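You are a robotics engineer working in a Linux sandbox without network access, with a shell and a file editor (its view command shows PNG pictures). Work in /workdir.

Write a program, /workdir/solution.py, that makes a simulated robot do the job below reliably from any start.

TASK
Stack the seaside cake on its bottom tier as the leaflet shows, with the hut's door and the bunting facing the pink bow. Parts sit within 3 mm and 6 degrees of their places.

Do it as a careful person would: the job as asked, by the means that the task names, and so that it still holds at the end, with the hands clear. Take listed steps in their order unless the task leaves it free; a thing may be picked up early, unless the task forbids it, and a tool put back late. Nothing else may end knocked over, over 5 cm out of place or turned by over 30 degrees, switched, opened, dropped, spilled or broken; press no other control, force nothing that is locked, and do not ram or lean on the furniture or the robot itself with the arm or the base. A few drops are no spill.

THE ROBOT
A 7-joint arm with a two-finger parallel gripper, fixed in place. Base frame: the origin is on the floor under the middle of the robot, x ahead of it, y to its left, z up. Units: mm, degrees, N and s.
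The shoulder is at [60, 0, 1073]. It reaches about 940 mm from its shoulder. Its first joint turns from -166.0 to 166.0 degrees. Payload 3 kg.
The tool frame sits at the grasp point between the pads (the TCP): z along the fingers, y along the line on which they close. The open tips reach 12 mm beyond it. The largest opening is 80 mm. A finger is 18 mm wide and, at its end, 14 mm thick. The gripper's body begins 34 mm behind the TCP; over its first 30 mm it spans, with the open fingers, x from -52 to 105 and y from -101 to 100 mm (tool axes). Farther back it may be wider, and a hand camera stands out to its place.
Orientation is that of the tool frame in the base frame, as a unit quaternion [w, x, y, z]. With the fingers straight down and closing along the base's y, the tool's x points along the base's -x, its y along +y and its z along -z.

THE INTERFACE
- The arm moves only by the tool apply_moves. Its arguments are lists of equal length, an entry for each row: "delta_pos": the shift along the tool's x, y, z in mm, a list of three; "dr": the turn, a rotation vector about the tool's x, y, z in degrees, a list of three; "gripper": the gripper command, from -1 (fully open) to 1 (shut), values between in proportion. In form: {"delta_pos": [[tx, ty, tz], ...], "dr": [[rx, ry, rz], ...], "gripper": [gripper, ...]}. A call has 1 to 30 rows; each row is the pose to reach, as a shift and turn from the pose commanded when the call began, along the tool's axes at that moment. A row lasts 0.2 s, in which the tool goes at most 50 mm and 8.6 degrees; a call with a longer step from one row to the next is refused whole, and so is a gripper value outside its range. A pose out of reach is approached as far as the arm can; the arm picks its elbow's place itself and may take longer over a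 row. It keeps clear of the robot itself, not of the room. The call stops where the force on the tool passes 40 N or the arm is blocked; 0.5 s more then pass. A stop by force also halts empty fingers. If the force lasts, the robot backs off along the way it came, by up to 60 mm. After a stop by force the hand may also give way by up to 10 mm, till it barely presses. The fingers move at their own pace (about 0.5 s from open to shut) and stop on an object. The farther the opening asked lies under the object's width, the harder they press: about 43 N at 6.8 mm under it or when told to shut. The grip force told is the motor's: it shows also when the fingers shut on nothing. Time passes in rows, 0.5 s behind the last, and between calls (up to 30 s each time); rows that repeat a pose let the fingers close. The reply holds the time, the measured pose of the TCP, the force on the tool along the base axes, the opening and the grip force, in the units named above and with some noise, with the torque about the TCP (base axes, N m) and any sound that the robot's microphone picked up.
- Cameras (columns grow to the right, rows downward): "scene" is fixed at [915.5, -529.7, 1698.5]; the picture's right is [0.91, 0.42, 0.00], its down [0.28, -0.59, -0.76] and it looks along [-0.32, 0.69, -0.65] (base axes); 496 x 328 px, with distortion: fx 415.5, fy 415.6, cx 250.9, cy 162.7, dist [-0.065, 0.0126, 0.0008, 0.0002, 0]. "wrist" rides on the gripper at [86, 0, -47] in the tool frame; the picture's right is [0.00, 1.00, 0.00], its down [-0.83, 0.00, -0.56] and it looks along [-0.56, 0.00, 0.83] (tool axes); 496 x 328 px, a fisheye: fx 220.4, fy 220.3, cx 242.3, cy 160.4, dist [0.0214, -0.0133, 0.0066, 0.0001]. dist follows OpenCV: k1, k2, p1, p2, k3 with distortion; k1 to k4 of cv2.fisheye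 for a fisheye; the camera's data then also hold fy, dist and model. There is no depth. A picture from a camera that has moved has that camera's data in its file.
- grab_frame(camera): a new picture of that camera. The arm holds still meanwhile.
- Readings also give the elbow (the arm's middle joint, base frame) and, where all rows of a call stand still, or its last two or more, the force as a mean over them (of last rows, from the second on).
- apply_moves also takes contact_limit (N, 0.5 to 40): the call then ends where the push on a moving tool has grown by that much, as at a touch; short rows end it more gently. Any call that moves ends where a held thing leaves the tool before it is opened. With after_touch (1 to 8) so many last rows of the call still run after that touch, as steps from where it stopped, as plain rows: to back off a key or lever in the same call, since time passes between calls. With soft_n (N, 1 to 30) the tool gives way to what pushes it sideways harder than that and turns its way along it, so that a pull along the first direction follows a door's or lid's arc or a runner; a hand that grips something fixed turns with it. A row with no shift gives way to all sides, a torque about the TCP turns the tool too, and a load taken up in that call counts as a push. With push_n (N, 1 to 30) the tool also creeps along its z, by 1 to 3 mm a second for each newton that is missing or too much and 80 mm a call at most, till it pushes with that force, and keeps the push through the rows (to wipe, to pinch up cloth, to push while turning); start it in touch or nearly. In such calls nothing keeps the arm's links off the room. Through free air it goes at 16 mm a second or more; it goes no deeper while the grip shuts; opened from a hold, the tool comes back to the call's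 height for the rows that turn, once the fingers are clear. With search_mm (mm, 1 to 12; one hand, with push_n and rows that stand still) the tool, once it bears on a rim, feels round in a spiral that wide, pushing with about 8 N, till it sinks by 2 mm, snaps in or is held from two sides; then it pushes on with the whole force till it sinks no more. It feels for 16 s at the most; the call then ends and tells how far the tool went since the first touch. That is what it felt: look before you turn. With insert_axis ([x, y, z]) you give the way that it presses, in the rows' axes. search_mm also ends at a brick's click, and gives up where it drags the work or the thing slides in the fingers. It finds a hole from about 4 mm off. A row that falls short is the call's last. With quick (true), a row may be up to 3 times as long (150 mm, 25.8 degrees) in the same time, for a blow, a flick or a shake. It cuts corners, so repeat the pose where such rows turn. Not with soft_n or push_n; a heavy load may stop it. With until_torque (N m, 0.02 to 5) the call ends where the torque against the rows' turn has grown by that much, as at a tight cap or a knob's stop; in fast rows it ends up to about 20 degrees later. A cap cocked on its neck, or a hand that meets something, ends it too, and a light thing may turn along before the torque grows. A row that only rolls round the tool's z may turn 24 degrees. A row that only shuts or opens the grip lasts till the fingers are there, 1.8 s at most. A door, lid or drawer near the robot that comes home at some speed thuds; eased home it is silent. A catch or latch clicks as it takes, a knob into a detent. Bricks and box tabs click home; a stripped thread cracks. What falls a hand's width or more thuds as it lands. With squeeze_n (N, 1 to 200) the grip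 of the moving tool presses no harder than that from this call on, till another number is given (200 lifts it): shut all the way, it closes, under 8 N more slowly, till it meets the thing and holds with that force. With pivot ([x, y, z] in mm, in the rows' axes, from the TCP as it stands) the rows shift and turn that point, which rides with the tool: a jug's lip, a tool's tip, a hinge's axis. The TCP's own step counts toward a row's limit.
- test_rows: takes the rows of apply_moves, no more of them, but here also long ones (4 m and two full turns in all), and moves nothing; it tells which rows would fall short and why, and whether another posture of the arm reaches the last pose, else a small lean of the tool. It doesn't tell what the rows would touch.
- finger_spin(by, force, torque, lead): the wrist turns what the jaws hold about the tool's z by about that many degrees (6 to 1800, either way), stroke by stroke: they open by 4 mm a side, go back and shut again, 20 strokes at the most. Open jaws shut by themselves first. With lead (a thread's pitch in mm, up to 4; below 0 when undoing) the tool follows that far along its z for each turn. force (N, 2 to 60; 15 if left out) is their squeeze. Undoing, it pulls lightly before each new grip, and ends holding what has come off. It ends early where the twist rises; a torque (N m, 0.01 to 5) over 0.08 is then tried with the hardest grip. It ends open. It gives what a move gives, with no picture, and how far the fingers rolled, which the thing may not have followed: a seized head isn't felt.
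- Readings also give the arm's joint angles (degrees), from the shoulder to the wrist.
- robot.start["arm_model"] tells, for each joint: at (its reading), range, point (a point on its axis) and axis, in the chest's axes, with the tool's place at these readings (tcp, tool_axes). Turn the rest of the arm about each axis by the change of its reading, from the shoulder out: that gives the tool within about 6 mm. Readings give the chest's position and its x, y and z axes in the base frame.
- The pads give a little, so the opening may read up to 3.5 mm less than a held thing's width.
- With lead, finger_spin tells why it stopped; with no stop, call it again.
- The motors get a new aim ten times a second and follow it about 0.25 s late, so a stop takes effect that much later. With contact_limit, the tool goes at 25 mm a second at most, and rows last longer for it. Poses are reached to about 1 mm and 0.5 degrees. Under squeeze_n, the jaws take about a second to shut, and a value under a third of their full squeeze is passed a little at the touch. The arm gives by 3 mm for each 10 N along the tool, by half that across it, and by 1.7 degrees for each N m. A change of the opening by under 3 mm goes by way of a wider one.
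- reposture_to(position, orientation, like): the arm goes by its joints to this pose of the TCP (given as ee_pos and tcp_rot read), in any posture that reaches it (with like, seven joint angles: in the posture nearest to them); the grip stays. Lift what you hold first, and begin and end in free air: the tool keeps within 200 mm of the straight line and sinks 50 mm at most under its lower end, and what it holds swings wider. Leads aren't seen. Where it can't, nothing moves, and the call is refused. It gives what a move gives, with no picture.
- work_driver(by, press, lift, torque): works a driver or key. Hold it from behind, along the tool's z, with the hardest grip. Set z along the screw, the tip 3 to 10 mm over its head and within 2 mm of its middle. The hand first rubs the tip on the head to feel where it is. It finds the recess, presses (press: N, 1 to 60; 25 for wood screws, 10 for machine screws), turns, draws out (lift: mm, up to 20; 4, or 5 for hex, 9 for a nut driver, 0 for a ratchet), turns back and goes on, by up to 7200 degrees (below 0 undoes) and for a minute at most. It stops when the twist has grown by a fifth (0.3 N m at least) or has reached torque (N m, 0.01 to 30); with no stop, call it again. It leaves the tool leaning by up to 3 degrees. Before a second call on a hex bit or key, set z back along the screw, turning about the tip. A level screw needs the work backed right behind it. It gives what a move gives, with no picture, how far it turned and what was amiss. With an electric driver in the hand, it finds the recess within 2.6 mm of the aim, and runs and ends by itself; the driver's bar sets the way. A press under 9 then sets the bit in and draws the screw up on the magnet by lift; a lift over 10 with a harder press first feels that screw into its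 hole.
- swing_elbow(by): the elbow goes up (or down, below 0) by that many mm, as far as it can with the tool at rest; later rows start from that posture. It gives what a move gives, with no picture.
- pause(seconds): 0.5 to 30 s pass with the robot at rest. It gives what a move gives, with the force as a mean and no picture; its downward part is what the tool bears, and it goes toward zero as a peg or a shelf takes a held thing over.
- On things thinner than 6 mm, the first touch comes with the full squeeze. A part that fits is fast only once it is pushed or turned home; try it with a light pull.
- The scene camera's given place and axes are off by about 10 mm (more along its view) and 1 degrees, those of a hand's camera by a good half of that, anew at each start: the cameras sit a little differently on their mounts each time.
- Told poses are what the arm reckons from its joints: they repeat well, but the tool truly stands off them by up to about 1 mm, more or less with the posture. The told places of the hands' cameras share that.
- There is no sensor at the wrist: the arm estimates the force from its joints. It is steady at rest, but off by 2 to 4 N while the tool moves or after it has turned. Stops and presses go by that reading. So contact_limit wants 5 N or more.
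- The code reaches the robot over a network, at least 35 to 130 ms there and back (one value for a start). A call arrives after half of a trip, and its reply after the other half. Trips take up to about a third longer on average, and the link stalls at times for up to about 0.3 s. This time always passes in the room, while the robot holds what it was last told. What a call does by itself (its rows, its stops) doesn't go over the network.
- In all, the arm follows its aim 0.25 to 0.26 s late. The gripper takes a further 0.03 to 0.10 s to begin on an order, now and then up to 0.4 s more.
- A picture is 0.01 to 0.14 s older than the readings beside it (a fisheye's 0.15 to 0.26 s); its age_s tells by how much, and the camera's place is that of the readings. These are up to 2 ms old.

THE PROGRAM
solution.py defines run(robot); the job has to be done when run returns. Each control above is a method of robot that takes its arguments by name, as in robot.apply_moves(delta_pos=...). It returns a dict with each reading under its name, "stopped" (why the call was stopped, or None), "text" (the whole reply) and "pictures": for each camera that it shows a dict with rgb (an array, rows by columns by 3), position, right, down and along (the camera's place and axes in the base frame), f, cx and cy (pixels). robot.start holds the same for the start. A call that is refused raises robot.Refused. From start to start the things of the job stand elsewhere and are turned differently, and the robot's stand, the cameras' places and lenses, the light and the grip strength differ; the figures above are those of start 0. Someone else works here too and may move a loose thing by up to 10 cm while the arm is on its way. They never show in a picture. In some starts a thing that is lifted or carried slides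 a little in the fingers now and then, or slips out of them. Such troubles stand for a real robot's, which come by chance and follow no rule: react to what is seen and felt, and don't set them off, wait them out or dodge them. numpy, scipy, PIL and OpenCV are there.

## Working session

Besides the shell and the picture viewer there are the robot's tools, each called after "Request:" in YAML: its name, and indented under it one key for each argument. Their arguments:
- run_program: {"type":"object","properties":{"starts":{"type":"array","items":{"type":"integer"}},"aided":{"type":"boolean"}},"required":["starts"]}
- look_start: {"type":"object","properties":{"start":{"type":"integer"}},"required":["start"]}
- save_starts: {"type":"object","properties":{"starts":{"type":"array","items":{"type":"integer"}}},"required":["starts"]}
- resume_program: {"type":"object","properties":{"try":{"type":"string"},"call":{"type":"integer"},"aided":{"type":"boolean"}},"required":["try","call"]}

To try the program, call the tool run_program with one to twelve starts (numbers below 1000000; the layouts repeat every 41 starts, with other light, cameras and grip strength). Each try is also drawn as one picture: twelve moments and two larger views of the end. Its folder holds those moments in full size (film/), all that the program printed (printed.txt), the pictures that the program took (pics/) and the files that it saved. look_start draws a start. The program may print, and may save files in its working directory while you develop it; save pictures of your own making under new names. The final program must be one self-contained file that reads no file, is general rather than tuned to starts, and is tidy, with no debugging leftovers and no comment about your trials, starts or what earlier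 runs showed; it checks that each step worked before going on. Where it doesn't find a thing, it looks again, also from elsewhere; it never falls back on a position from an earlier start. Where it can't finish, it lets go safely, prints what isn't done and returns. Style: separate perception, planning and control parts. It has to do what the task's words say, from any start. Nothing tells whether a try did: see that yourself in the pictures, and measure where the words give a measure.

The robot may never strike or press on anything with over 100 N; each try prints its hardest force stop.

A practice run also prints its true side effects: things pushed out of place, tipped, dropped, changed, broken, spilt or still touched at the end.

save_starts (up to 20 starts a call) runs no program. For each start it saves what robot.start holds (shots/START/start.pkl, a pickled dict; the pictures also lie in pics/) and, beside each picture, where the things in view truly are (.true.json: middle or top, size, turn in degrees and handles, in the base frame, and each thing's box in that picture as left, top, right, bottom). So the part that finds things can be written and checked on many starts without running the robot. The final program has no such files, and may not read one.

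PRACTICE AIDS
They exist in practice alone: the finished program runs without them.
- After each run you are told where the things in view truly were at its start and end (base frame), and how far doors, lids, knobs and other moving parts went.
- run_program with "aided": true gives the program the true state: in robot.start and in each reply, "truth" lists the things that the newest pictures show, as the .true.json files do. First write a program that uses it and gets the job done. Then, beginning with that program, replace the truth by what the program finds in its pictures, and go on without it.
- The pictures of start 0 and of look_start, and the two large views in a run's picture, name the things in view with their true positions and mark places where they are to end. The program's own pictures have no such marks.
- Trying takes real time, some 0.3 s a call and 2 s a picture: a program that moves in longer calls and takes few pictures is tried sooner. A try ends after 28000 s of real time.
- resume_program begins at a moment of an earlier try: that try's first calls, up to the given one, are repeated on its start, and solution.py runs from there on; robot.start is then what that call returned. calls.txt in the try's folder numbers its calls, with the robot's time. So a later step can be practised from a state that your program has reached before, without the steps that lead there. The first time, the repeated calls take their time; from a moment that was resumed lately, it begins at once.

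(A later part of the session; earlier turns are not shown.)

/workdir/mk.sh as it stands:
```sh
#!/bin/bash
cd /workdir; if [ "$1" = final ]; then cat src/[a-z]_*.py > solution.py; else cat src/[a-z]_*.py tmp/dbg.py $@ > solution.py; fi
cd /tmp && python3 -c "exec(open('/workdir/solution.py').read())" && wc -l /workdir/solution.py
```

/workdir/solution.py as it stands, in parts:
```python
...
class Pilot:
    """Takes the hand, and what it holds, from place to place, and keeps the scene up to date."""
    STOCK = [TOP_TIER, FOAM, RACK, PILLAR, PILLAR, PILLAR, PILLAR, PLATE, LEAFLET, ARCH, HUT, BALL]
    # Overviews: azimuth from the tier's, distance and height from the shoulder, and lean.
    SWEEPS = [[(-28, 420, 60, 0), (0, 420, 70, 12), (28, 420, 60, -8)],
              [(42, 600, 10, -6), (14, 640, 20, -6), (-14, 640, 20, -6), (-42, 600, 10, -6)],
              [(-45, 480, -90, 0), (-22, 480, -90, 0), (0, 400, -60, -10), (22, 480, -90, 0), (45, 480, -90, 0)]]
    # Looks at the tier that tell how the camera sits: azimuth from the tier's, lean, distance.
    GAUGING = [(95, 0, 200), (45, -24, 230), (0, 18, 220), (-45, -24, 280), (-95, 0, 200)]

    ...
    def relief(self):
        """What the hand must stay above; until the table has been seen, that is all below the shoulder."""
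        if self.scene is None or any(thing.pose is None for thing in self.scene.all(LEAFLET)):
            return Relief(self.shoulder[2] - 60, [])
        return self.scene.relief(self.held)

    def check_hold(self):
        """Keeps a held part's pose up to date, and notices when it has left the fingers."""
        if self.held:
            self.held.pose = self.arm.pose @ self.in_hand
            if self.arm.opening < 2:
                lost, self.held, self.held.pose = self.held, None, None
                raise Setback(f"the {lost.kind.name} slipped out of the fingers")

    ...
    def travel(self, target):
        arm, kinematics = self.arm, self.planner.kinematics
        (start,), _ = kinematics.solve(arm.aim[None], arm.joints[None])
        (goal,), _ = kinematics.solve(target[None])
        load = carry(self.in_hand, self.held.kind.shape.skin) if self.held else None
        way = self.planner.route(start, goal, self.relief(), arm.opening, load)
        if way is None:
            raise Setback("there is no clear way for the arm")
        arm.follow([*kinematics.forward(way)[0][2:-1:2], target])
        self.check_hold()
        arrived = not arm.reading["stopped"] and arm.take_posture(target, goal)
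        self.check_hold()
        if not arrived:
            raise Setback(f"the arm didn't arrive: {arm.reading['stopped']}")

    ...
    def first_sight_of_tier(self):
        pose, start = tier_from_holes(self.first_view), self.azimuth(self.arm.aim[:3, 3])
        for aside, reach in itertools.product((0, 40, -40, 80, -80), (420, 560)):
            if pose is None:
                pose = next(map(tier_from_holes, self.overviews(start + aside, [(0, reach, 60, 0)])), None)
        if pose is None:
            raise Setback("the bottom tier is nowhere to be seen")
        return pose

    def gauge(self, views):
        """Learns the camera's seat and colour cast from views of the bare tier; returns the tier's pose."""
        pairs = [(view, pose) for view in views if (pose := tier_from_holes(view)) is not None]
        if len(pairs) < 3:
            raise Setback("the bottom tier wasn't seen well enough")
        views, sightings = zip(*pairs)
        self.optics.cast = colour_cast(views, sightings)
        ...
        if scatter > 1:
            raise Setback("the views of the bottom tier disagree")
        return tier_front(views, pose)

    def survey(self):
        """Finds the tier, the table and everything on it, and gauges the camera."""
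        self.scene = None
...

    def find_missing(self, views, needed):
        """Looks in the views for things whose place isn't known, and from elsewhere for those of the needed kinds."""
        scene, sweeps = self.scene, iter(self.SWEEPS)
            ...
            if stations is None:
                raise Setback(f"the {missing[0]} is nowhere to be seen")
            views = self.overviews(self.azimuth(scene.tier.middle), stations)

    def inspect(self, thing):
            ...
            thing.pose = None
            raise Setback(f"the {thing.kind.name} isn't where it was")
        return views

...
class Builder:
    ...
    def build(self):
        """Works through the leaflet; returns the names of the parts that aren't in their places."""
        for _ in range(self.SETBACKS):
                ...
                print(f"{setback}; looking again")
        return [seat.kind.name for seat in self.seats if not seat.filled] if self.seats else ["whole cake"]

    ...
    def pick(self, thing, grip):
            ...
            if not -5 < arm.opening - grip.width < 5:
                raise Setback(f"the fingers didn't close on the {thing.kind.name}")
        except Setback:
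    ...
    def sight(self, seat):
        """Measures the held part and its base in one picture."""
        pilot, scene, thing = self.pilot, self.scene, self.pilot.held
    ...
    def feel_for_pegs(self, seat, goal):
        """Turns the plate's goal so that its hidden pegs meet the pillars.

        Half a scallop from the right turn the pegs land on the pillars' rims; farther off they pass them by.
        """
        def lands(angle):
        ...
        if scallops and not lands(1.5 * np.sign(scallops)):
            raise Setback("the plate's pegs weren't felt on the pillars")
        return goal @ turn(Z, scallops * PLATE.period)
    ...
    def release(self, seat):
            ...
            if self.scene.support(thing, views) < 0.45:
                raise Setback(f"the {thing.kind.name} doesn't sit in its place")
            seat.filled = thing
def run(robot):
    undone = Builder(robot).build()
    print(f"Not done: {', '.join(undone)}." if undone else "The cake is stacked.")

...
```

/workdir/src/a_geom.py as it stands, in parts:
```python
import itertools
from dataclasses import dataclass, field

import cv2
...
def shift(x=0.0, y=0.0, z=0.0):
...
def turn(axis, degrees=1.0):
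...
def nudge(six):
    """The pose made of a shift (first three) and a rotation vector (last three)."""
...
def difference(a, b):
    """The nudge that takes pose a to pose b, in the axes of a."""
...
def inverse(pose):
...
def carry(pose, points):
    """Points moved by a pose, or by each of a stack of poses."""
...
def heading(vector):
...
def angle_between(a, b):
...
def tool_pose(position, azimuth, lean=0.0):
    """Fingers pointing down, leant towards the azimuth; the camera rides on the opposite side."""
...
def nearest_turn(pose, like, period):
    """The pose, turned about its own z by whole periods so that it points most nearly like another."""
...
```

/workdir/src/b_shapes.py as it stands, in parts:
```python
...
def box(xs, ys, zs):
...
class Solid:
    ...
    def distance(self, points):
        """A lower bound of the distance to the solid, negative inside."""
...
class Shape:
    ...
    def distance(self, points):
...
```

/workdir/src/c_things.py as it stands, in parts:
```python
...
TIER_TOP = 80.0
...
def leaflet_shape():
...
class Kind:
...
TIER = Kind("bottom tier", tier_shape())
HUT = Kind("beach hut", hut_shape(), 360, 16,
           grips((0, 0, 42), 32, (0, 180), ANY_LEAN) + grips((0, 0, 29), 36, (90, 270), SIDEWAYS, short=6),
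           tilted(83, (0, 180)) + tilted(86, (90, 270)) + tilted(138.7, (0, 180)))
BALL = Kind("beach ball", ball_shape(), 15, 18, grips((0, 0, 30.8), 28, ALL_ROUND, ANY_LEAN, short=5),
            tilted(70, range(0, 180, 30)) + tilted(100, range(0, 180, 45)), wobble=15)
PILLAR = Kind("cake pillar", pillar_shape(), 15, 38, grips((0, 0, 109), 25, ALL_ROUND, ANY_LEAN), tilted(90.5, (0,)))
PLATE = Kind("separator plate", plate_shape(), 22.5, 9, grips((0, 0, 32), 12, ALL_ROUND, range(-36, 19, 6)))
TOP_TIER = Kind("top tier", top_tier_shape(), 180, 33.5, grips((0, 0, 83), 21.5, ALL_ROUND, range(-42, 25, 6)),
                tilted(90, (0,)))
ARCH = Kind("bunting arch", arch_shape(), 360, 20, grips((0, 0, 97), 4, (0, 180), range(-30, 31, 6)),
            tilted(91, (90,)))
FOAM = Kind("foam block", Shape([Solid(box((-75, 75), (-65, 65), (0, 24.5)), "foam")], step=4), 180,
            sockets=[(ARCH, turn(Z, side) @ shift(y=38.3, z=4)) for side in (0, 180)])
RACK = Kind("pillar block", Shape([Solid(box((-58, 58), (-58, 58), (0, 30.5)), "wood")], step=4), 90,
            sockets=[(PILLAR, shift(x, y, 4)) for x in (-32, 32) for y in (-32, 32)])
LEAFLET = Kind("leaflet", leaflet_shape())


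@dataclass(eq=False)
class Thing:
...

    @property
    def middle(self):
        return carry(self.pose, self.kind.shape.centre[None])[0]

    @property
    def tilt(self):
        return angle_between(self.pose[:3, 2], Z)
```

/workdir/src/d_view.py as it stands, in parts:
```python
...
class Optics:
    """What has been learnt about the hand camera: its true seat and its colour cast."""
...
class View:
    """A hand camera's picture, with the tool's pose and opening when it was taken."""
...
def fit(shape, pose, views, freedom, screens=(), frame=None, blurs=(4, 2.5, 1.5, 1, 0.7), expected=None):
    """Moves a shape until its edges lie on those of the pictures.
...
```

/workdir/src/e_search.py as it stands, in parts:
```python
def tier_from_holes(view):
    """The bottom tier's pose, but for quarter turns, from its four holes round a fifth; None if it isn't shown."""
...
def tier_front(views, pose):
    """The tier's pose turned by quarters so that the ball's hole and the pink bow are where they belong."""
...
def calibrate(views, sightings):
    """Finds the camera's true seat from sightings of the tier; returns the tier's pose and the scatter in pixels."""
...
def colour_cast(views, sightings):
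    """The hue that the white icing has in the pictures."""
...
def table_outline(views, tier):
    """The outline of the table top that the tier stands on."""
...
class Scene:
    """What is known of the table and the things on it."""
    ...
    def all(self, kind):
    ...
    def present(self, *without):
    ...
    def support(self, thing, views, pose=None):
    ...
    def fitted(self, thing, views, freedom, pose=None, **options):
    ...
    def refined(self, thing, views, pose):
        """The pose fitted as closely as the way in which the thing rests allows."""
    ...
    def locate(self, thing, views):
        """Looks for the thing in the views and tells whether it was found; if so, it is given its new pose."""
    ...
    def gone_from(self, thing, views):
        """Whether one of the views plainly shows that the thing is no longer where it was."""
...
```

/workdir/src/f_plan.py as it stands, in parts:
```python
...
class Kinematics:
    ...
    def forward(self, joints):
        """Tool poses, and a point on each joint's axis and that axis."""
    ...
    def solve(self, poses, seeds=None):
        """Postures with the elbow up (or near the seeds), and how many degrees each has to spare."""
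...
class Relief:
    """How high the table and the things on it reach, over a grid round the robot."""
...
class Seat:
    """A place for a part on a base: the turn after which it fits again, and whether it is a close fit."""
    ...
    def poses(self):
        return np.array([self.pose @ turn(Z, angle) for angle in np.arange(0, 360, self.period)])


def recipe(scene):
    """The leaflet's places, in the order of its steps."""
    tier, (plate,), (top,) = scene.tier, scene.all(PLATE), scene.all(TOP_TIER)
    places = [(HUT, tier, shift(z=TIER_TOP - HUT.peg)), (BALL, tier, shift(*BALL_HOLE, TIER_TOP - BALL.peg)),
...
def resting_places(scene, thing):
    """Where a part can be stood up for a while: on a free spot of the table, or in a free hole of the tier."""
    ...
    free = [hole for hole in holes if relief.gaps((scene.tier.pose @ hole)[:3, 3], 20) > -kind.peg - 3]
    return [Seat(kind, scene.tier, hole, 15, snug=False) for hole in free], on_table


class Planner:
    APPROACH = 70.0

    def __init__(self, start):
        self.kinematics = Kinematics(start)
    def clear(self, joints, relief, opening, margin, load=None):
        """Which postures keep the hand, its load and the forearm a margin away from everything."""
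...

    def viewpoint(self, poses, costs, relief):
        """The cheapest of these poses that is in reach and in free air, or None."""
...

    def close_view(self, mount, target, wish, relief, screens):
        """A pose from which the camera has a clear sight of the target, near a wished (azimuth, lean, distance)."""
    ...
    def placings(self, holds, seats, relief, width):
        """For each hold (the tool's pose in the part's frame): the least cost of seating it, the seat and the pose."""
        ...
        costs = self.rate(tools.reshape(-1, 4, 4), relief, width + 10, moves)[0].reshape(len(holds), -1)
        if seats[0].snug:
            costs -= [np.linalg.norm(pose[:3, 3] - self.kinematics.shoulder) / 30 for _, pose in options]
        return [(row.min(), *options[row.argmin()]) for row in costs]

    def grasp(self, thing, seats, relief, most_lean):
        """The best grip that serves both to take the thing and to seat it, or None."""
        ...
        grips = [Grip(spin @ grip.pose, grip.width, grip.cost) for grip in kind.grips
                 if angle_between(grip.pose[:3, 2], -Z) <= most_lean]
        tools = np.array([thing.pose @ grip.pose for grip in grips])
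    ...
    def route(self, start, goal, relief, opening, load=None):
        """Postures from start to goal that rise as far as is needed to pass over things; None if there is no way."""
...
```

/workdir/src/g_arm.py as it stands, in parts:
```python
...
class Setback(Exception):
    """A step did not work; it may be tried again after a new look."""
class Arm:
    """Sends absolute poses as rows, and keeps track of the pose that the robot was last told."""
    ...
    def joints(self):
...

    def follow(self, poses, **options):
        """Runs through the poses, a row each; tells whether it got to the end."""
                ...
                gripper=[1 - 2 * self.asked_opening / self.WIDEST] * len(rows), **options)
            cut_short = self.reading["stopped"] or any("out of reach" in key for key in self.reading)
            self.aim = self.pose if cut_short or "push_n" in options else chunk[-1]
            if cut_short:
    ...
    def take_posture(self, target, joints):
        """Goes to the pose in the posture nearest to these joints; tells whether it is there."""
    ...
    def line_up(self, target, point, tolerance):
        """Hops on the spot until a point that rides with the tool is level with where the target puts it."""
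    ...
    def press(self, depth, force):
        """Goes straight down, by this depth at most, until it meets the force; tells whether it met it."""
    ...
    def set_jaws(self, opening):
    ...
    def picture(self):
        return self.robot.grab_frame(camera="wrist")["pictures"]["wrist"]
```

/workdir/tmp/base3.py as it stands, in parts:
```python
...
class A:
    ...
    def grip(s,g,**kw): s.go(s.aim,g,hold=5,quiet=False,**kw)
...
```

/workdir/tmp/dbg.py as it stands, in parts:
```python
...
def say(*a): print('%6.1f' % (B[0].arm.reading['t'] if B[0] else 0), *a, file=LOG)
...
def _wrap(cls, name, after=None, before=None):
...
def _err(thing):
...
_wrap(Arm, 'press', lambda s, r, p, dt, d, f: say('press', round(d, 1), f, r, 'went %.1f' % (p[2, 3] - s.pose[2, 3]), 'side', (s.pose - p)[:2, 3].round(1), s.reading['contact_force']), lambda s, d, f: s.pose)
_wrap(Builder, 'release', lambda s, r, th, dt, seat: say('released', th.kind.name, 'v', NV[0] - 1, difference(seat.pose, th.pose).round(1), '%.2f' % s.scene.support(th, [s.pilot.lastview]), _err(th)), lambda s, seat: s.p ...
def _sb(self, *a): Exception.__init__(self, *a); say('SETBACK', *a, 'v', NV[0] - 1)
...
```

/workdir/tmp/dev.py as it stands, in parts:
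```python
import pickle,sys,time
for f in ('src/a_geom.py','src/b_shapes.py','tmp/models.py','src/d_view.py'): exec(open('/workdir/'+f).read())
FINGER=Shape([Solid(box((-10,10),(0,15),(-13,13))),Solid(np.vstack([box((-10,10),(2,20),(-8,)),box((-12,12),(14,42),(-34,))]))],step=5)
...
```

```bash
cd /workdir; cp -r src tmp/src_018; cat > src/h_job.py <<'EOF'


# ----------------------------------------------------------------------------
# Control: travelling and looking
# ----------------------------------------------------------------------------

class Pilot:
    """Takes the hand, and what it holds, from place to place, and keeps the scene up to date."""
    STOCK = [TOP_TIER, FOAM, RACK, PILLAR, PILLAR, PILLAR, PILLAR, PLATE, LEAFLET, ARCH, HUT, BALL]
    # Overviews: azimuth from the tier's, distance and height from the shoulder, and lean.
    SWEEPS = [[(-28, 420, 60, 0), (0, 420, 70, 12), (28, 420, 60, -8)],
              [(42, 600, 10, -6), (14, 640, 20, -6), (-14, 640, 20, -6), (-42, 600, 10, -6)],
              [(-45, 480, -90, 0), (-22, 480, -90, 0), (0, 400, -60, -10), (22, 480, -90, 0), (45, 480, -90, 0)]]
    # Looks at the tier that tell how the camera sits: azimuth from the tier's, lean, distance.
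    GAUGING = [(95, 0, 200), (45, -24, 230), (0, 18, 220), (-45, -24, 280), (-95, 0, 200)]

    def __init__(self, robot):
        self.arm, self.planner, self.optics = Arm(robot), Planner(robot.start), Optics()
        self.shoulder = self.planner.kinematics.shoulder
        self.first_view = View(robot.start["pictures"]["wrist"], self.arm.pose, self.arm.opening, self.optics)
        self.scene, self.held, self.in_hand = None, None, None

    def azimuth(self, point):
        return heading(point - self.shoulder)

    def relief(self):
        """What the hand must stay above; until the table has been seen, that is all below the shoulder."""
        if self.scene is None or any(thing.pose is None for thing in self.scene.all(LEAFLET)):
            return Relief(self.shoulder[2] - 60, [])
        return self.scene.relief(self.held)

    def check_hold(self):
        """Keeps a held part's pose up to date, and notices when it has left the fingers."""
        if self.held:
            self.held.pose = self.arm.pose @ self.in_hand
            if self.arm.empty:
                lost, self.held, self.held.pose = self.held, None, None
                raise Setback(f"the {lost.kind.name} slipped out of the fingers")

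    def slide(self, target, step, settle=0, **options):
        arrived = self.arm.slide(target, step, settle, **options)
        self.check_hold()
        if not arrived:
            raise Setback(f"the arm was stopped: {self.arm.stopped}")

    def travel(self, target):
        arm, kinematics = self.arm, self.planner.kinematics
        (start,), _ = kinematics.solve(arm.aim[None], arm.joints[None])
        (goal,), _ = kinematics.solve(target[None])
        load = carry(self.in_hand, self.held.kind.shape.skin) if self.held else None
        way = self.planner.route(start, goal, self.relief(), arm.opening, load)
        if way is None:
            raise Setback("there is no clear way for the arm")
        arm.follow([*kinematics.forward(way)[0][2:-1:2], target])
        self.check_hold()
        arrived = not arm.stopped and arm.take_posture(target, goal)
        self.check_hold()
        if not arrived:
            raise Setback(f"the arm didn't arrive: {arm.stopped}")

    def snap(self):
        self.slide(self.arm.aim, 1)
        return View(self.arm.picture(), self.arm.pose, self.arm.opening, self.optics)

    def visit(self, poses):
        """A view from each of the poses that there is, beginning at the nearer end."""
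        poses, views = [pose for pose in poses if pose is not None], []
        ways = [np.linalg.norm(difference(self.arm.aim, pose) * (1, 1, 1, 5, 5, 5)) for pose in poses]
        for pose in poses if ways[:1] <= ways[-1:] else poses[::-1]:
            self.travel(pose)
            views.append(self.snap())
        return views

    def overviews(self, azimuth, stations):
        relief = self.relief()
        return self.visit([self.planner.overview(azimuth + aside, *rest, relief) for aside, *rest in stations])

    def close_views(self, target, wishes, ignoring=None):
        mount, relief = inverse(self.first_view.tool) @ self.first_view.pose, self.relief()
        sight = relief if ignoring is None else self.scene.relief(ignoring)
        azimuth = self.azimuth(target)
        return self.visit([self.planner.close_view(mount, target, (azimuth + aside, *rest), relief, sight)
                           for aside, *rest in wishes])

    def first_sight_of_tier(self):
        pose, start = tier_from_holes(self.first_view), self.azimuth(self.arm.aim[:3, 3])
        for aside, reach in itertools.product((0, 40, -40, 80, -80), (420, 560)):
            if pose is None:
                pose = next(map(tier_from_holes, self.overviews(start + aside, [(0, reach, 60, 0)])), None)
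        if pose is None:
            raise Setback("the bottom tier is nowhere to be seen")
        return pose

    def gauge(self, views):
        """Learns the camera's seat and colour cast from views of the bare tier; returns the tier's pose."""
        pairs = [(view, pose) for view in views if (pose := tier_from_holes(view)) is not None]
        if len(pairs) < 3:
            raise Setback("the bottom tier wasn't seen well enough")
        views, sightings = zip(*pairs)
        self.optics.cast = colour_cast(views, sightings)
        pose, scatter = calibrate(views, sightings)
        if scatter > 1:
            raise Setback("the views of the bottom tier disagree")
        return tier_front(views, pose)

    def survey(self):
        """Finds the tier, the table and everything on it, and gauges the camera."""
        self.scene = None
        views = self.overviews(self.azimuth(self.first_sight_of_tier()[:3, 3]), self.SWEEPS[0])
        tier = self.gauge(views)
        scene = self.scene = Scene(tier, table_outline(views, tier))
        scene.things += [Thing(kind) for kind in self.STOCK]
        self.find_missing(views, needed=[LEAFLET])
        close = self.close_views(tier[:3, 3] + TIER_TOP * Z, self.GAUGING)
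        better = self.gauge(close + views)
        scene.table = better[2, 3]
        for thing in scene.present():
            thing.pose = shift(*(better - tier)[:3, 3]) @ thing.pose
        scene.tier.pose = better
        for thing in scene.present(scene.tier):
            thing.pose = scene.refined(thing, views + close, thing.pose)
        self.find_missing(views + close)

    def find_missing(self, views=(), needed=PARTS):
        """Looks in the views for things whose place isn't known, and from elsewhere for those of the needed kinds."""
        scene, sweeps = self.scene, iter(self.SWEEPS)
        while True:
            for thing in scene.things:
                if thing.pose is None and views:
                    scene.locate(thing, views)
            missing = [thing.kind.name for thing in scene.things if thing.pose is None and thing.kind in needed]
            if not missing:
                return
            stations = next(sweeps, None)
            if stations is None:
                raise Setback(f"the {missing[0]} is nowhere to be seen")
            views = self.overviews(self.azimuth(scene.tier.middle), stations)

    def watch(self, things, views):
        """Looks anew for those of the things that the views show to have been moved."""
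        moved = [thing for thing in things if thing.pose is not None and self.scene.gone_from(thing, views)]
        for thing in moved:
            thing.pose = None
        if moved:
            self.find_missing(views)
            raise Setback(f"the {moved[0].kind.name} isn't where it was")

    def inspect(self, thing, loose):
        """Measures a thing's pose from two sides, with an eye on the other loose things."""
        views = self.close_views(thing.middle, [(aside, 0, 150 + thing.kind.shape.radius) for aside in (45, -45)], thing)
        self.watch(loose, views)
        if not views or not self.scene.locate(thing, views):
            thing.pose = None
            raise Setback(f"the {thing.kind.name} isn't where it was")


# ----------------------------------------------------------------------------
# Control: the job
# ----------------------------------------------------------------------------

class Builder:
    SETBACKS = 25
    # Sideways offsets in the tool's axes for one try after another at a close fit.
    PECKS = [(0, 0), (0, 0), (0.8, 0), (-0.8, 0), (0, 0.7), (0, -0.7), (1.6, 0), (-1.6, 0),
             (0.9, 0.9), (-0.9, -0.9), (0.9, -0.9), (-0.9, 0.9), (2.4, 0), (-2.4, 0)]

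    def __init__(self, robot):
        self.pilot = Pilot(robot)
        self.arm, self.planner = self.pilot.arm, self.pilot.planner
        self.seats = []

    @property
    def scene(self):
        return self.pilot.scene

    def loose(self):
        placed = [seat.filled for seat in self.seats]
        return [thing for thing in self.scene.things if thing.kind not in (TIER, LEAFLET) and thing not in placed]

    def build(self):
        """Works through the leaflet; returns the names of the parts that aren't in their places."""
        for _ in range(self.SETBACKS):
            try:
                if not self.seats:
                    self.pilot.survey()
                    self.seats = recipe(self.scene)
                while open_seats := [seat for seat in self.seats if not seat.filled]:
                    self.fill([seat for seat in open_seats if seat.kind is open_seats[0].kind])
                self.review()
                break
            except Setback as setback:
                print(f"Setback: {setback}.")
        self.stand_down()
        return [seat.kind.name for seat in self.seats if not seat.filled] if self.seats else ["whole cake"]

    def review(self):
        """Looks the cake over from two sides."""
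        views = self.pilot.close_views(self.scene.tier.pose[:3, 3] + 170 * Z, [(aside, 12, 300) for aside in (40, -40)])
        for seat in self.seats:
            if self.scene.gone_from(seat.filled, views):
                seat.filled = None
                raise Setback(f"the {seat.kind.name} has left its place")

    def stand_down(self):
        """Puts down what is still held and takes the hand well clear."""
        pilot, arm = self.pilot, self.arm
        with suppress(Setback):
            if pilot.held and not self.put_aside():
                arm.press(arm.aim[2, 3] - self.scene.table, 8)
        with suppress(Setback):
            if pilot.held:
                self.let_go()
            if self.scene:
                pilot.overviews(pilot.azimuth(self.scene.tier.middle), [(45, 400, 100, 0)])

    def fill(self, seats):
        """Brings a part to one of these seats, or to a resting place if it has to be gripped anew first."""
        pilot, kind = self.pilot, seats[0].kind
        if not pilot.held:
            self.arm.set_jaws(self.arm.WIDEST)
            pilot.find_missing()
            thing = min((thing for thing in self.loose() if thing.kind is kind),
                        key=lambda thing: np.linalg.norm(thing.middle - pilot.shoulder))
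            pilot.inspect(thing, self.loose())
            for seat in seats:
                if seat.holds(thing):
                    seat.filled = thing
                    return
            self.pick(thing, self.choose_grip(thing, seats))
        if not self.place(seats) and not self.put_aside():
            raise Setback(f"the {kind.name} can't be put down as it is held")

    def choose_grip(self, thing, seats):
        relief = self.scene.relief(thing)
        for places in (seats, *resting_places(self.scene, thing)):
            if grip := self.planner.grasp(thing, places, relief):
                return grip
        raise Setback(f"there is no way to take hold of the {thing.kind.name}")

    def put_aside(self):
        return any(self.place(places) for places in resting_places(self.scene, self.pilot.held))

    def pick(self, thing, grip):
        pilot, arm, scene = self.pilot, self.arm, self.scene
        pilot.travel(thing.pose @ grip.pose @ shift(z=-Planner.APPROACH))
        arm.set_jaws(grip.width + 20)
        views = [pilot.snap()]
        pilot.watch(self.loose(), views)
        pose = scene.fitted(thing, views, (1, 1, 0.3, 0.3, 0.3, 0.5))
        if scene.support(thing, views, pose) < 0.45 or np.linalg.norm((pose - thing.pose)[:3, 3]) > 3:
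            raise Setback(f"the {thing.kind.name} isn't where it was")
        thing.pose, above = pose, arm.aim
        planned = pose @ grip.pose
        try:
            pilot.slide(planned, 5, 1, contact_limit=8)
            arm.set_jaws(0)
            if arm.empty or abs(arm.opening - grip.width) > 5:
                raise Setback(f"the fingers didn't close on the {thing.kind.name}")
        except Setback:
            arm.set_jaws(grip.width + 20)
            arm.slide(above, 12)
            raise
        pilot.held = thing
        pilot.in_hand = nudge(difference(arm.pose, planned) * (1, 0, 1, 0, 1, 0)) @ inverse(grip.pose)
        pilot.slide(shift(z=40) @ arm.aim, 8)

    def sight(self, seat):
        """Measures the held part and its base in one picture."""
        pilot, scene, thing = self.pilot, self.scene, self.pilot.held
        views = [pilot.snap()]
        tool = views[0].tool
        near = scene.fitted(thing, views, (0.6, 0.8, 0.4, 1, 1, 1.5), frame=tool)
        far = scene.fitted(thing, views, (5, 1, 5, 2, 6, 4), frame=tool, blurs=(12, 8, 5, 3, 2, 1.5, 1, 0.7))
        slid = scene.support(thing, views, far) > scene.support(thing, views, near) + 0.08
        thing.pose = far if slid else near
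        pilot.in_hand = inverse(tool) @ thing.pose
        if seat.snug and thing.kind is not PLATE:
            seat.base.pose = scene.fitted(seat.base, views, (1, 1, 0.05, 0.02, 0.02, 0.5))

    def feel_for_pegs(self, goal):
        """Turns the plate's goal so that its hidden pegs meet the pillars.

        Half a scallop from the right turn the pegs land on the pillars' rims; farther off they pass them by.
        """
        def lands(angle):
            tool = goal @ turn(Z, angle * PLATE.period) @ inverse(self.pilot.in_hand)
            self.pilot.slide(shift(z=PLATE.peg + 6) @ tool, 6)
            landed = self.arm.press(PLATE.peg + 3, 6)
            self.pilot.slide(shift(z=PLATE.peg + 6) @ tool, 6)
            return landed

        scallops = {(True, True): 0, (True, False): -1, (False, True): 1, (False, False): 2}[lands(-0.5), lands(0.5)]
        if scallops and not lands(1.5 * np.sign(scallops)):
            raise Setback("the plate's pegs weren't felt on the pillars")
        return goal @ turn(Z, scallops * PLATE.period)

    def place(self, seats):
        """Lowers the held part into one of the seats and lets go; tells whether that could be done."""
        pilot, arm, thing = self.pilot, self.arm, self.pilot.held
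        kind = thing.kind
        (cost, seat, goal), = self.planner.placings(inverse(pilot.in_hand)[None], seats, pilot.relief(), arm.opening)
        if not np.isfinite(cost):
            return False
        spin = inverse(seat.pose) @ goal
        depth = kind.peg if goal[2, 3] > self.scene.table + 1 else 0

        def tool_for(height, aside=(0, 0)):
            tool = shift(z=depth + height) @ seat.pose @ spin @ inverse(pilot.in_hand)
            return shift(*(aside[0] * np.cross(tool[:3, 1], -Z) + aside[1] * tool[:3, 1])) @ tool

        pilot.travel(tool_for(28))
        self.sight(seat)
        for attempt, peck in enumerate(self.PECKS):
            pilot.slide(tool_for(10, (0, 8 * (kind is ARCH))), 6)
            self.sight(seat)
            if kind is PLATE and seat.snug and attempt == 0:
                spin = inverse(seat.pose) @ self.feel_for_pegs(seat.pose @ spin)
            pilot.slide(tool_for(7, peck), 5)
            arm.line_up(tool_for(3, peck), pilot.in_hand[:3, 3], 0.3 if seat.snug else 1)
            pilot.check_hold()
            arm.press(depth + 8 if seat.snug else depth + 4, 8 if kind is ARCH else 12)
            pilot.check_hold()
            if thing.pose[2, 3] - seat.pose[2, 3] < (2.5 if seat.snug else 4):
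                self.let_go()
                if seat.snug:
                    self.confirm(thing, seat, seat.pose @ spin)
                return True
            pilot.slide(shift(z=seat.pose[2, 3] + depth + 8 - thing.pose[2, 3]) @ arm.aim, 5)
        return False

    def let_go(self):
        self.arm.set_jaws(self.arm.opening + 12)
        self.pilot.held = None
        self.pilot.slide(self.arm.aim @ shift(z=-50), 8)

    def confirm(self, thing, seat, expected):
        """Looks whether the part that was let go sits in its seat."""
        views = [self.pilot.snap()]
        thing.pose = self.scene.fitted(thing, views, (1, 1, 0.05, 0.05, 0.05, 2), expected)
        if self.scene.support(thing, views) < 0.45 or not seat.holds(thing):
            raise Setback(f"the {thing.kind.name} doesn't sit in its place")
        seat.filled = thing


def run(robot):
    undone = Builder(robot).build()
    print(f"Not done: {', '.join(undone)}." if undone else "The cake is stacked.")
EOF
python3 - <<'EOF'
import re
def sub(f,a,b):
    s=open(f).read(); assert s.count(a)==1,(f,a,s.count(a)); open(f,'w').write(s.replace(a,b))
sub('src/a_geom.py','import itertools\n','import itertools\nfrom contextlib import suppress\n')
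sub('src/c_things.py','LEAFLET = Kind("leaflet", leaflet_shape())\n','LEAFLET = Kind("leaflet", leaflet_shape())\nPARTS = (HUT, BALL, PILLAR, PLATE, TOP_TIER, ARCH)\n')
sub('src/f_plan.py','''        return np.array([self.pose @ turn(Z, angle) for angle in np.arange(0, 360, self.period)])
''','''        return np.array([self.pose @ turn(Z, angle) for angle in np.arange(0, 360, self.period)])

    def holds(self, thing):
        off = difference(self.pose, nearest_turn(thing.pose, self.pose, self.period))
        return np.linalg.norm(off[:3]) < 4 and np.linalg.norm(off[3:5]) < 6 and (abs(off[5]) < 5 or self.period < 20)
''')
sub('src/f_plan.py','''    return [Seat(kind, scene.tier, hole, 15, snug=False) for hole in free], on_table
''','''    return [seats for seats in ([Seat(kind, scene.tier, hole, 15, snug=False) for hole in free], on_table) if seats]
''')
sub('src/f_plan.py','''    def close_view(self,''','''    def overview(self, azimuth, reach, height, lean, relief):
        """A pose near the wished one, which is given by its azimuth, distance and height from the shoulder."""
        changes = box(range(-12, 13, 4), (0, 60, 120), (0, 60, 120))
        poses = [tool_pose(self.kinematics.shoulder + out * turn(Z, aside)[:3, 0] + up * Z, aside, lean)
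                 for aside, out, up in changes + (azimuth, reach, height)]
        return self.viewpoint(np.array(poses), np.abs(changes) @ (1 / 4, 1 / 50, 1 / 50), relief)

    def close_view(self,''')
sub('src/f_plan.py','''        if seats[0].snug:
            costs -= ''','''        if seats[0].snug:
            costs[angle_between(holds[:, :3, 2], -Z) > self.MOST_LEAN + 8] = np.inf
            costs -= ''')
sub('src/f_plan.py','    APPROACH = 70.0\n','    APPROACH = 70.0\n    MOST_LEAN = 43.0  # of the fingers from a part\'s axis, for a close fit\n')
sub('src/f_plan.py','relief, most_lean):','relief):')
sub('src/f_plan.py','if angle_between(grip.pose[:3, 2], -Z) <= most_lean]','if angle_between(grip.pose[:3, 2], -Z) < self.MOST_LEAN or not seats[0].snug]')
sub('src/g_arm.py','''    def follow(self''','''    @property
    def stopped(self):
        return self.reading["stopped"]

    @property
    def empty(self):
        return self.opening < 1

    def follow(self''')
sub('src/g_arm.py','cut_short = self.reading["stopped"] or','cut_short = self.stopped or')
sub('src/g_arm.py',' or "push_n" in options','')
sub('tmp/dbg.py',"""_wrap(Builder, 'release', lambda s, r, th, dt, seat: say('released', th.kind.name, 'v', NV[0] - 1, difference(seat.pose, th.pose).round(1), '%.2f' % s.scene.support(th, [s.pilot.lastview]), _err(th)), lambda s, seat: s.pilot.held)""",
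"""_wrap(Builder, 'confirm', lambda s, r, p, dt, th, seat, e: say('released', th.kind.name, 'v', NV[0] - 1, difference(seat.pose, th.pose).round(1), '%.2f' % s.scene.support(th, [s.pilot.lastview]), _err(th)))
_wrap(Scene, 'gone_from', lambda s, r, p, dt, th, vs: r and say('GONE', th.kind.name, [v.n for v in vs], _err(th)))
_wrap(Builder, 'place', lambda s, r, p, dt, seats: (r and seats[0].snug) or say('place', seats[0].snug, r))""")
EOF
./mk.sh
```

```text
1631 /workdir/solution.py
```

Request:
run_program:
  starts: [7,25,31,20]
  aided: true

```text
start 7: the program ran to its end; ended at 465 s after 327 calls; force stops 0; side effects: none; picture: runs/019_start7/film.png
truly, at the start (base frame, mm): bottom tier middle [610.0, 169.0, 780.0], turned -149.0 degrees; cake pillar middle [308.0, 276.0, 801.0], turned -45.0 degrees; cake pillar middle [353.0, 231.0, 801.0], turned -45.0 degrees; cake pillar middle [353.0, 321.0, 801.0], turned -45.0 degrees; cake pillar middle [399.0, 276.0, 801.0], turned -45.0 degrees; separator plate middle [472.0, 412.0, 763.0], turned 62.0 degrees; top tier middle [866.0, 69.0, 796.0], turned 113.0 degrees; beach hut middle [853.0, -155.0, 775.0], turned 154.0 degrees; beach ball middle [810.0, -193.0, 750.0], turned -123.0 degrees; bunting arch middle [729.0, -27.0, 799.0], turned -45.0 degrees
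truly, at the end (base frame, mm): bottom tier middle [609.0, 169.0, 780.0], turned -149.0 degrees; cake pillar middle [308.0, 276.0, 801.0], turned -45.0 degrees; cake pillar middle [353.0, 231.0, 801.0], turned -45.0 degrees; cake pillar middle [353.0, 321.0, 801.0], turned -45.0 degrees; cake pillar middle [399.0, 276.0, 801.0], turned -45.0 degrees; separator plate middle [472.0, 412.0, 763.0], turned 62.0 degrees; top tier middle [866.0, 69.0, 796.0], turned 113.0 degrees; beach hut middle [609.0, 169.0, 839.0], turned -149.0 degrees; beach ball middle [596.0, 117.0, 821.0], turned 166.0 degrees; bunting arch middle [729.0, -27.0, 799.0], turned -45.0 degrees
Setback: there is no way to take hold of the beach ball.
Setback: there is no way to take hold of the beach ball.
Setback: there is no way to take hold of the beach ball.
Setback: there is no way to take hold of the beach ball.
Setback: there is no way to take hold of the beach ball.
Setback: there is no way to take hold of the beach ball.
Setback: there is no way to take hold of the beach ball.
Setback: there is no way to take hold of the beach ball.
Setback: there is no way to take hold of the beach ball.
Setback: there is no way to take hold of the beach ball.
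Setback: there is no way to take hold of the beach ball.
Setback: there is no way to take hold of the beach ball.
Setback: there is no way to take hold of the beach ball.
Setback: there is no way to take hold of the beach ball.
Setback: there is no way to take hold of the beach ball.
Setback: there is no way to take hold of the beach ball.
Setback: there is no way to take hold of the beach ball.
Setback: there is no way to take hold of the beach ball.
Setback: there is no way to take hold of the beach ball.
Setback: there is no way to take hold of the beach ball.
Setback: there is no way to take hold of the beach ball.
Setback: there is no way to take hold of the beach ball.
Setback: there is no way to take hold of the beach ball.
Setback: there is no way to take hold of the beach ball.
Setback: there is no way to take hold of the beach ball.
Not done: beach ball, cake pillar, cake pillar, cake pillar, cake pillar, separator plate, top tier, bunting arch.

start 25: the program ran to its end; ended at 577 s after 406 calls; force stops 0; side effects: none; picture: runs/019_start25/film.png
truly, at the start (base frame, mm): bottom tier middle [225.0, 666.0, 780.0], turned 0.0 degrees; cake pillar middle [-27.0, 563.0, 801.0], turned 0.0 degrees; cake pillar middle [37.0, 563.0, 801.0], turned 0.0 degrees; cake pillar middle [-27.0, 627.0, 801.0], turned 0.0 degrees; cake pillar middle [37.0, 627.0, 801.0], turned 0.0 degrees; separator plate middle [-4.0, 785.0, 763.0], turned 92.0 degrees; top tier middle [411.0, 752.0, 796.0], turned 166.0 degrees; beach hut middle [439.0, 477.0, 760.0], turned 106.0 degrees; beach ball middle [291.0, 515.0, 762.0], turned -50.0 degrees; bunting arch middle [485.0, 646.0, 799.0], turned 0.0 degrees
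truly, at the end (base frame, mm): bottom tier middle [226.0, 666.0, 780.0], turned 0.0 degrees; cake pillar middle [188.0, 704.0, 839.0], turned 0.0 degrees; cake pillar middle [187.0, 628.0, 839.0], turned 3.0 degrees; cake pillar middle [264.0, 628.0, 839.0], turned -2.0 degrees; separator plate middle [226.0, 666.0, 911.0], turned 90.0 degrees; top tier middle [225.0, 666.0, 957.0], turned -113.0 degrees; beach hut middle [226.0, 666.0, 839.0], turned 0.0 degrees; beach ball middle [295.0, 665.0, 824.0], turned -14.0 degrees; bunting arch middle [227.0, 665.0, 997.0], turned 67.0 degrees
Setback: the bunting arch doesn't sit in its place.
The cake is stacked.

start 31: the program ran to its end; ended at 349 s after 261 calls; force stops 0; side effects: none; picture: runs/019_start31/film.png
truly, at the start (base frame, mm): bottom tier middle [679.0, 322.0, 780.0], turned 111.0 degrees; cake pillar middle [379.0, 417.0, 801.0], turned -45.0 degrees; cake pillar middle [424.0, 372.0, 801.0], turned -45.0 degrees; cake pillar middle [424.0, 462.0, 801.0], turned -45.0 degrees; cake pillar middle [470.0, 417.0, 801.0], turned -45.0 degrees; separator plate middle [519.0, 561.0, 763.0], turned 127.0 degrees; top tier middle [919.0, 218.0, 796.0], turned -60.0 degrees; beach hut middle [914.0, 14.0, 775.0], turned 142.0 degrees; beach ball middle [530.0, 177.0, 762.0], turned 40.0 degrees; bunting arch middle [800.0, 114.0, 799.0], turned -45.0 degrees
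truly, at the end (base frame, mm): bottom tier middle [679.0, 322.0, 780.0], turned 111.0 degrees; cake pillar middle [379.0, 417.0, 801.0], turned -45.0 degrees; cake pillar middle [424.0, 372.0, 801.0], turned -45.0 degrees; cake pillar middle [424.0, 462.0, 801.0], turned -45.0 degrees; cake pillar middle [470.0, 417.0, 801.0], turned -45.0 degrees; separator plate middle [519.0, 561.0, 763.0], turned 127.0 degrees; top tier middle [919.0, 218.0, 796.0], turned -60.0 degrees; beach hut middle [914.0, 14.0, 775.0], turned 142.0 degrees; beach ball middle [530.0, 177.0, 762.0], turned 40.0 degrees; bunting arch middle [800.0, 114.0, 799.0], turned -45.0 degrees
Setback: there is no way to take hold of the beach hut.
Setback: there is no way to take hold of the beach hut.
Setback: there is no way to take hold of the beach hut.
Setback: there is no way to take hold of the beach hut.
Setback: there is no way to take hold of the beach hut.
Setback: there is no way to take hold of the beach hut.
Setback: there is no way to take hold of the beach hut.
Setback: there is no way to take hold of the beach hut.
Setback: there is no way to take hold of the beach hut.
Setback: there is no way to take hold of the beach hut.
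Setback: there is no way to take hold of the beach hut.
Setback: there is no way to take hold of the beach hut.
Setback: there is no way to take hold of the beach hut.
Setback: there is no way to take hold of the beach hut.
Setback: there is no way to take hold of the beach hut.
Setback: there is no way to take hold of the beach hut.
Setback: there is no way to take hold of the beach hut.
Setback: there is no way to take hold of the beach hut.
Setback: there is no way to take hold of the beach hut.
Setback: there is no way to take hold of the beach hut.
Setback: there is no way to take hold of the beach hut.
Setback: there is no way to take hold of the beach hut.
Setback: there is no way to take hold of the beach hut.
Setback: there is no way to take hold of the beach hut.
Setback: there is no way to take hold of the beach hut.
Not done: beach hut, beach ball, cake pillar, cake pillar, cake pillar, cake pillar, separator plate, top tier, bunting arch.

start 20: the program ran to its end; ended at 366 s after 261 calls; force stops 0; side effects: none; picture: runs/019_start20/film.png
truly, at the start (base frame, mm): bottom tier middle [236.0, 600.0, 780.0], turned -46.0 degrees; cake pillar middle [-27.0, 513.0, 801.0], turned 0.0 degrees; cake pillar middle [37.0, 513.0, 801.0], turned 0.0 degrees; cake pillar middle [-27.0, 577.0, 801.0], turned 0.0 degrees; cake pillar middle [37.0, 577.0, 801.0], turned 0.0 degrees; separator plate middle [-127.0, 721.0, 763.0], turned -27.0 degrees; top tier middle [493.0, 739.0, 796.0], turned -21.0 degrees; beach hut middle [618.0, 601.0, 775.0], turned -79.0 degrees; beach ball middle [441.0, 526.0, 768.0], turned -1.0 degrees; bunting arch middle [485.0, 596.0, 799.0], turned 0.0 degrees; leaflet middle [-91.0, 947.0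, 873.0], turned 1.0 degrees
truly, at the end (base frame, mm): bottom tier middle [236.0, 600.0, 780.0], turned -46.0 degrees; cake pillar middle [-27.0, 513.0, 801.0], turned 0.0 degrees; cake pillar middle [37.0, 513.0, 801.0], turned 0.0 degrees; cake pillar middle [-27.0, 577.0, 801.0], turned 0.0 degrees; cake pillar middle [37.0, 577.0, 801.0], turned 0.0 degrees; separator plate middle [-127.0, 721.0, 763.0], turned -27.0 degrees; top tier middle [493.0, 739.0, 796.0], turned -21.0 degrees; beach hut middle [618.0, 601.0, 775.0], turned -79.0 degrees; beach ball middle [441.0, 526.0, 768.0], turned -1.0 degrees; bunting arch middle [485.0, 596.0, 799.0], turned 0.0 degrees
Setback: there is no way to take hold of the beach hut.
Setback: there is no way to take hold of the beach hut.
Setback: there is no way to take hold of the beach hut.
Setback: there is no way to take hold of the beach hut.
Setback: there is no way to take hold of the beach hut.
Setback: there is no way to take hold of the beach hut.
Setback: there is no way to take hold of the beach hut.
Setback: there is no way to take hold of the beach hut.
Setback: there is no way to take hold of the beach hut.
Setback: there is no way to take hold of the beach hut.
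Setback: there is no way to take hold of the beach hut.
Setback: there is no way to take hold of the beach hut.
Setback: there is no way to take hold of the beach hut.
Setback: there is no way to take hold of the beach hut.
Setback: there is no way to take hold of the beach hut.
Setback: there is no way to take hold of the beach hut.
Setback: there is no way to take hold of the beach hut.
Setback: there is no way to take hold of the beach hut.
Setback: there is no way to take hold of the beach hut.
Setback: there is no way to take hold of the beach hut.
Setback: there is no way to take hold of the beach hut.
Setback: there is no way to take hold of the beach hut.
Setback: there is no way to take hold of the beach hut.
Setback: there is no way to take hold of the beach hut.
Setback: there is no way to take hold of the beach hut.
Not done: beach hut, beach ball, cake pillar, cake pillar, cake pillar, cake pillar, separator plate, top tier, bunting arch.
```

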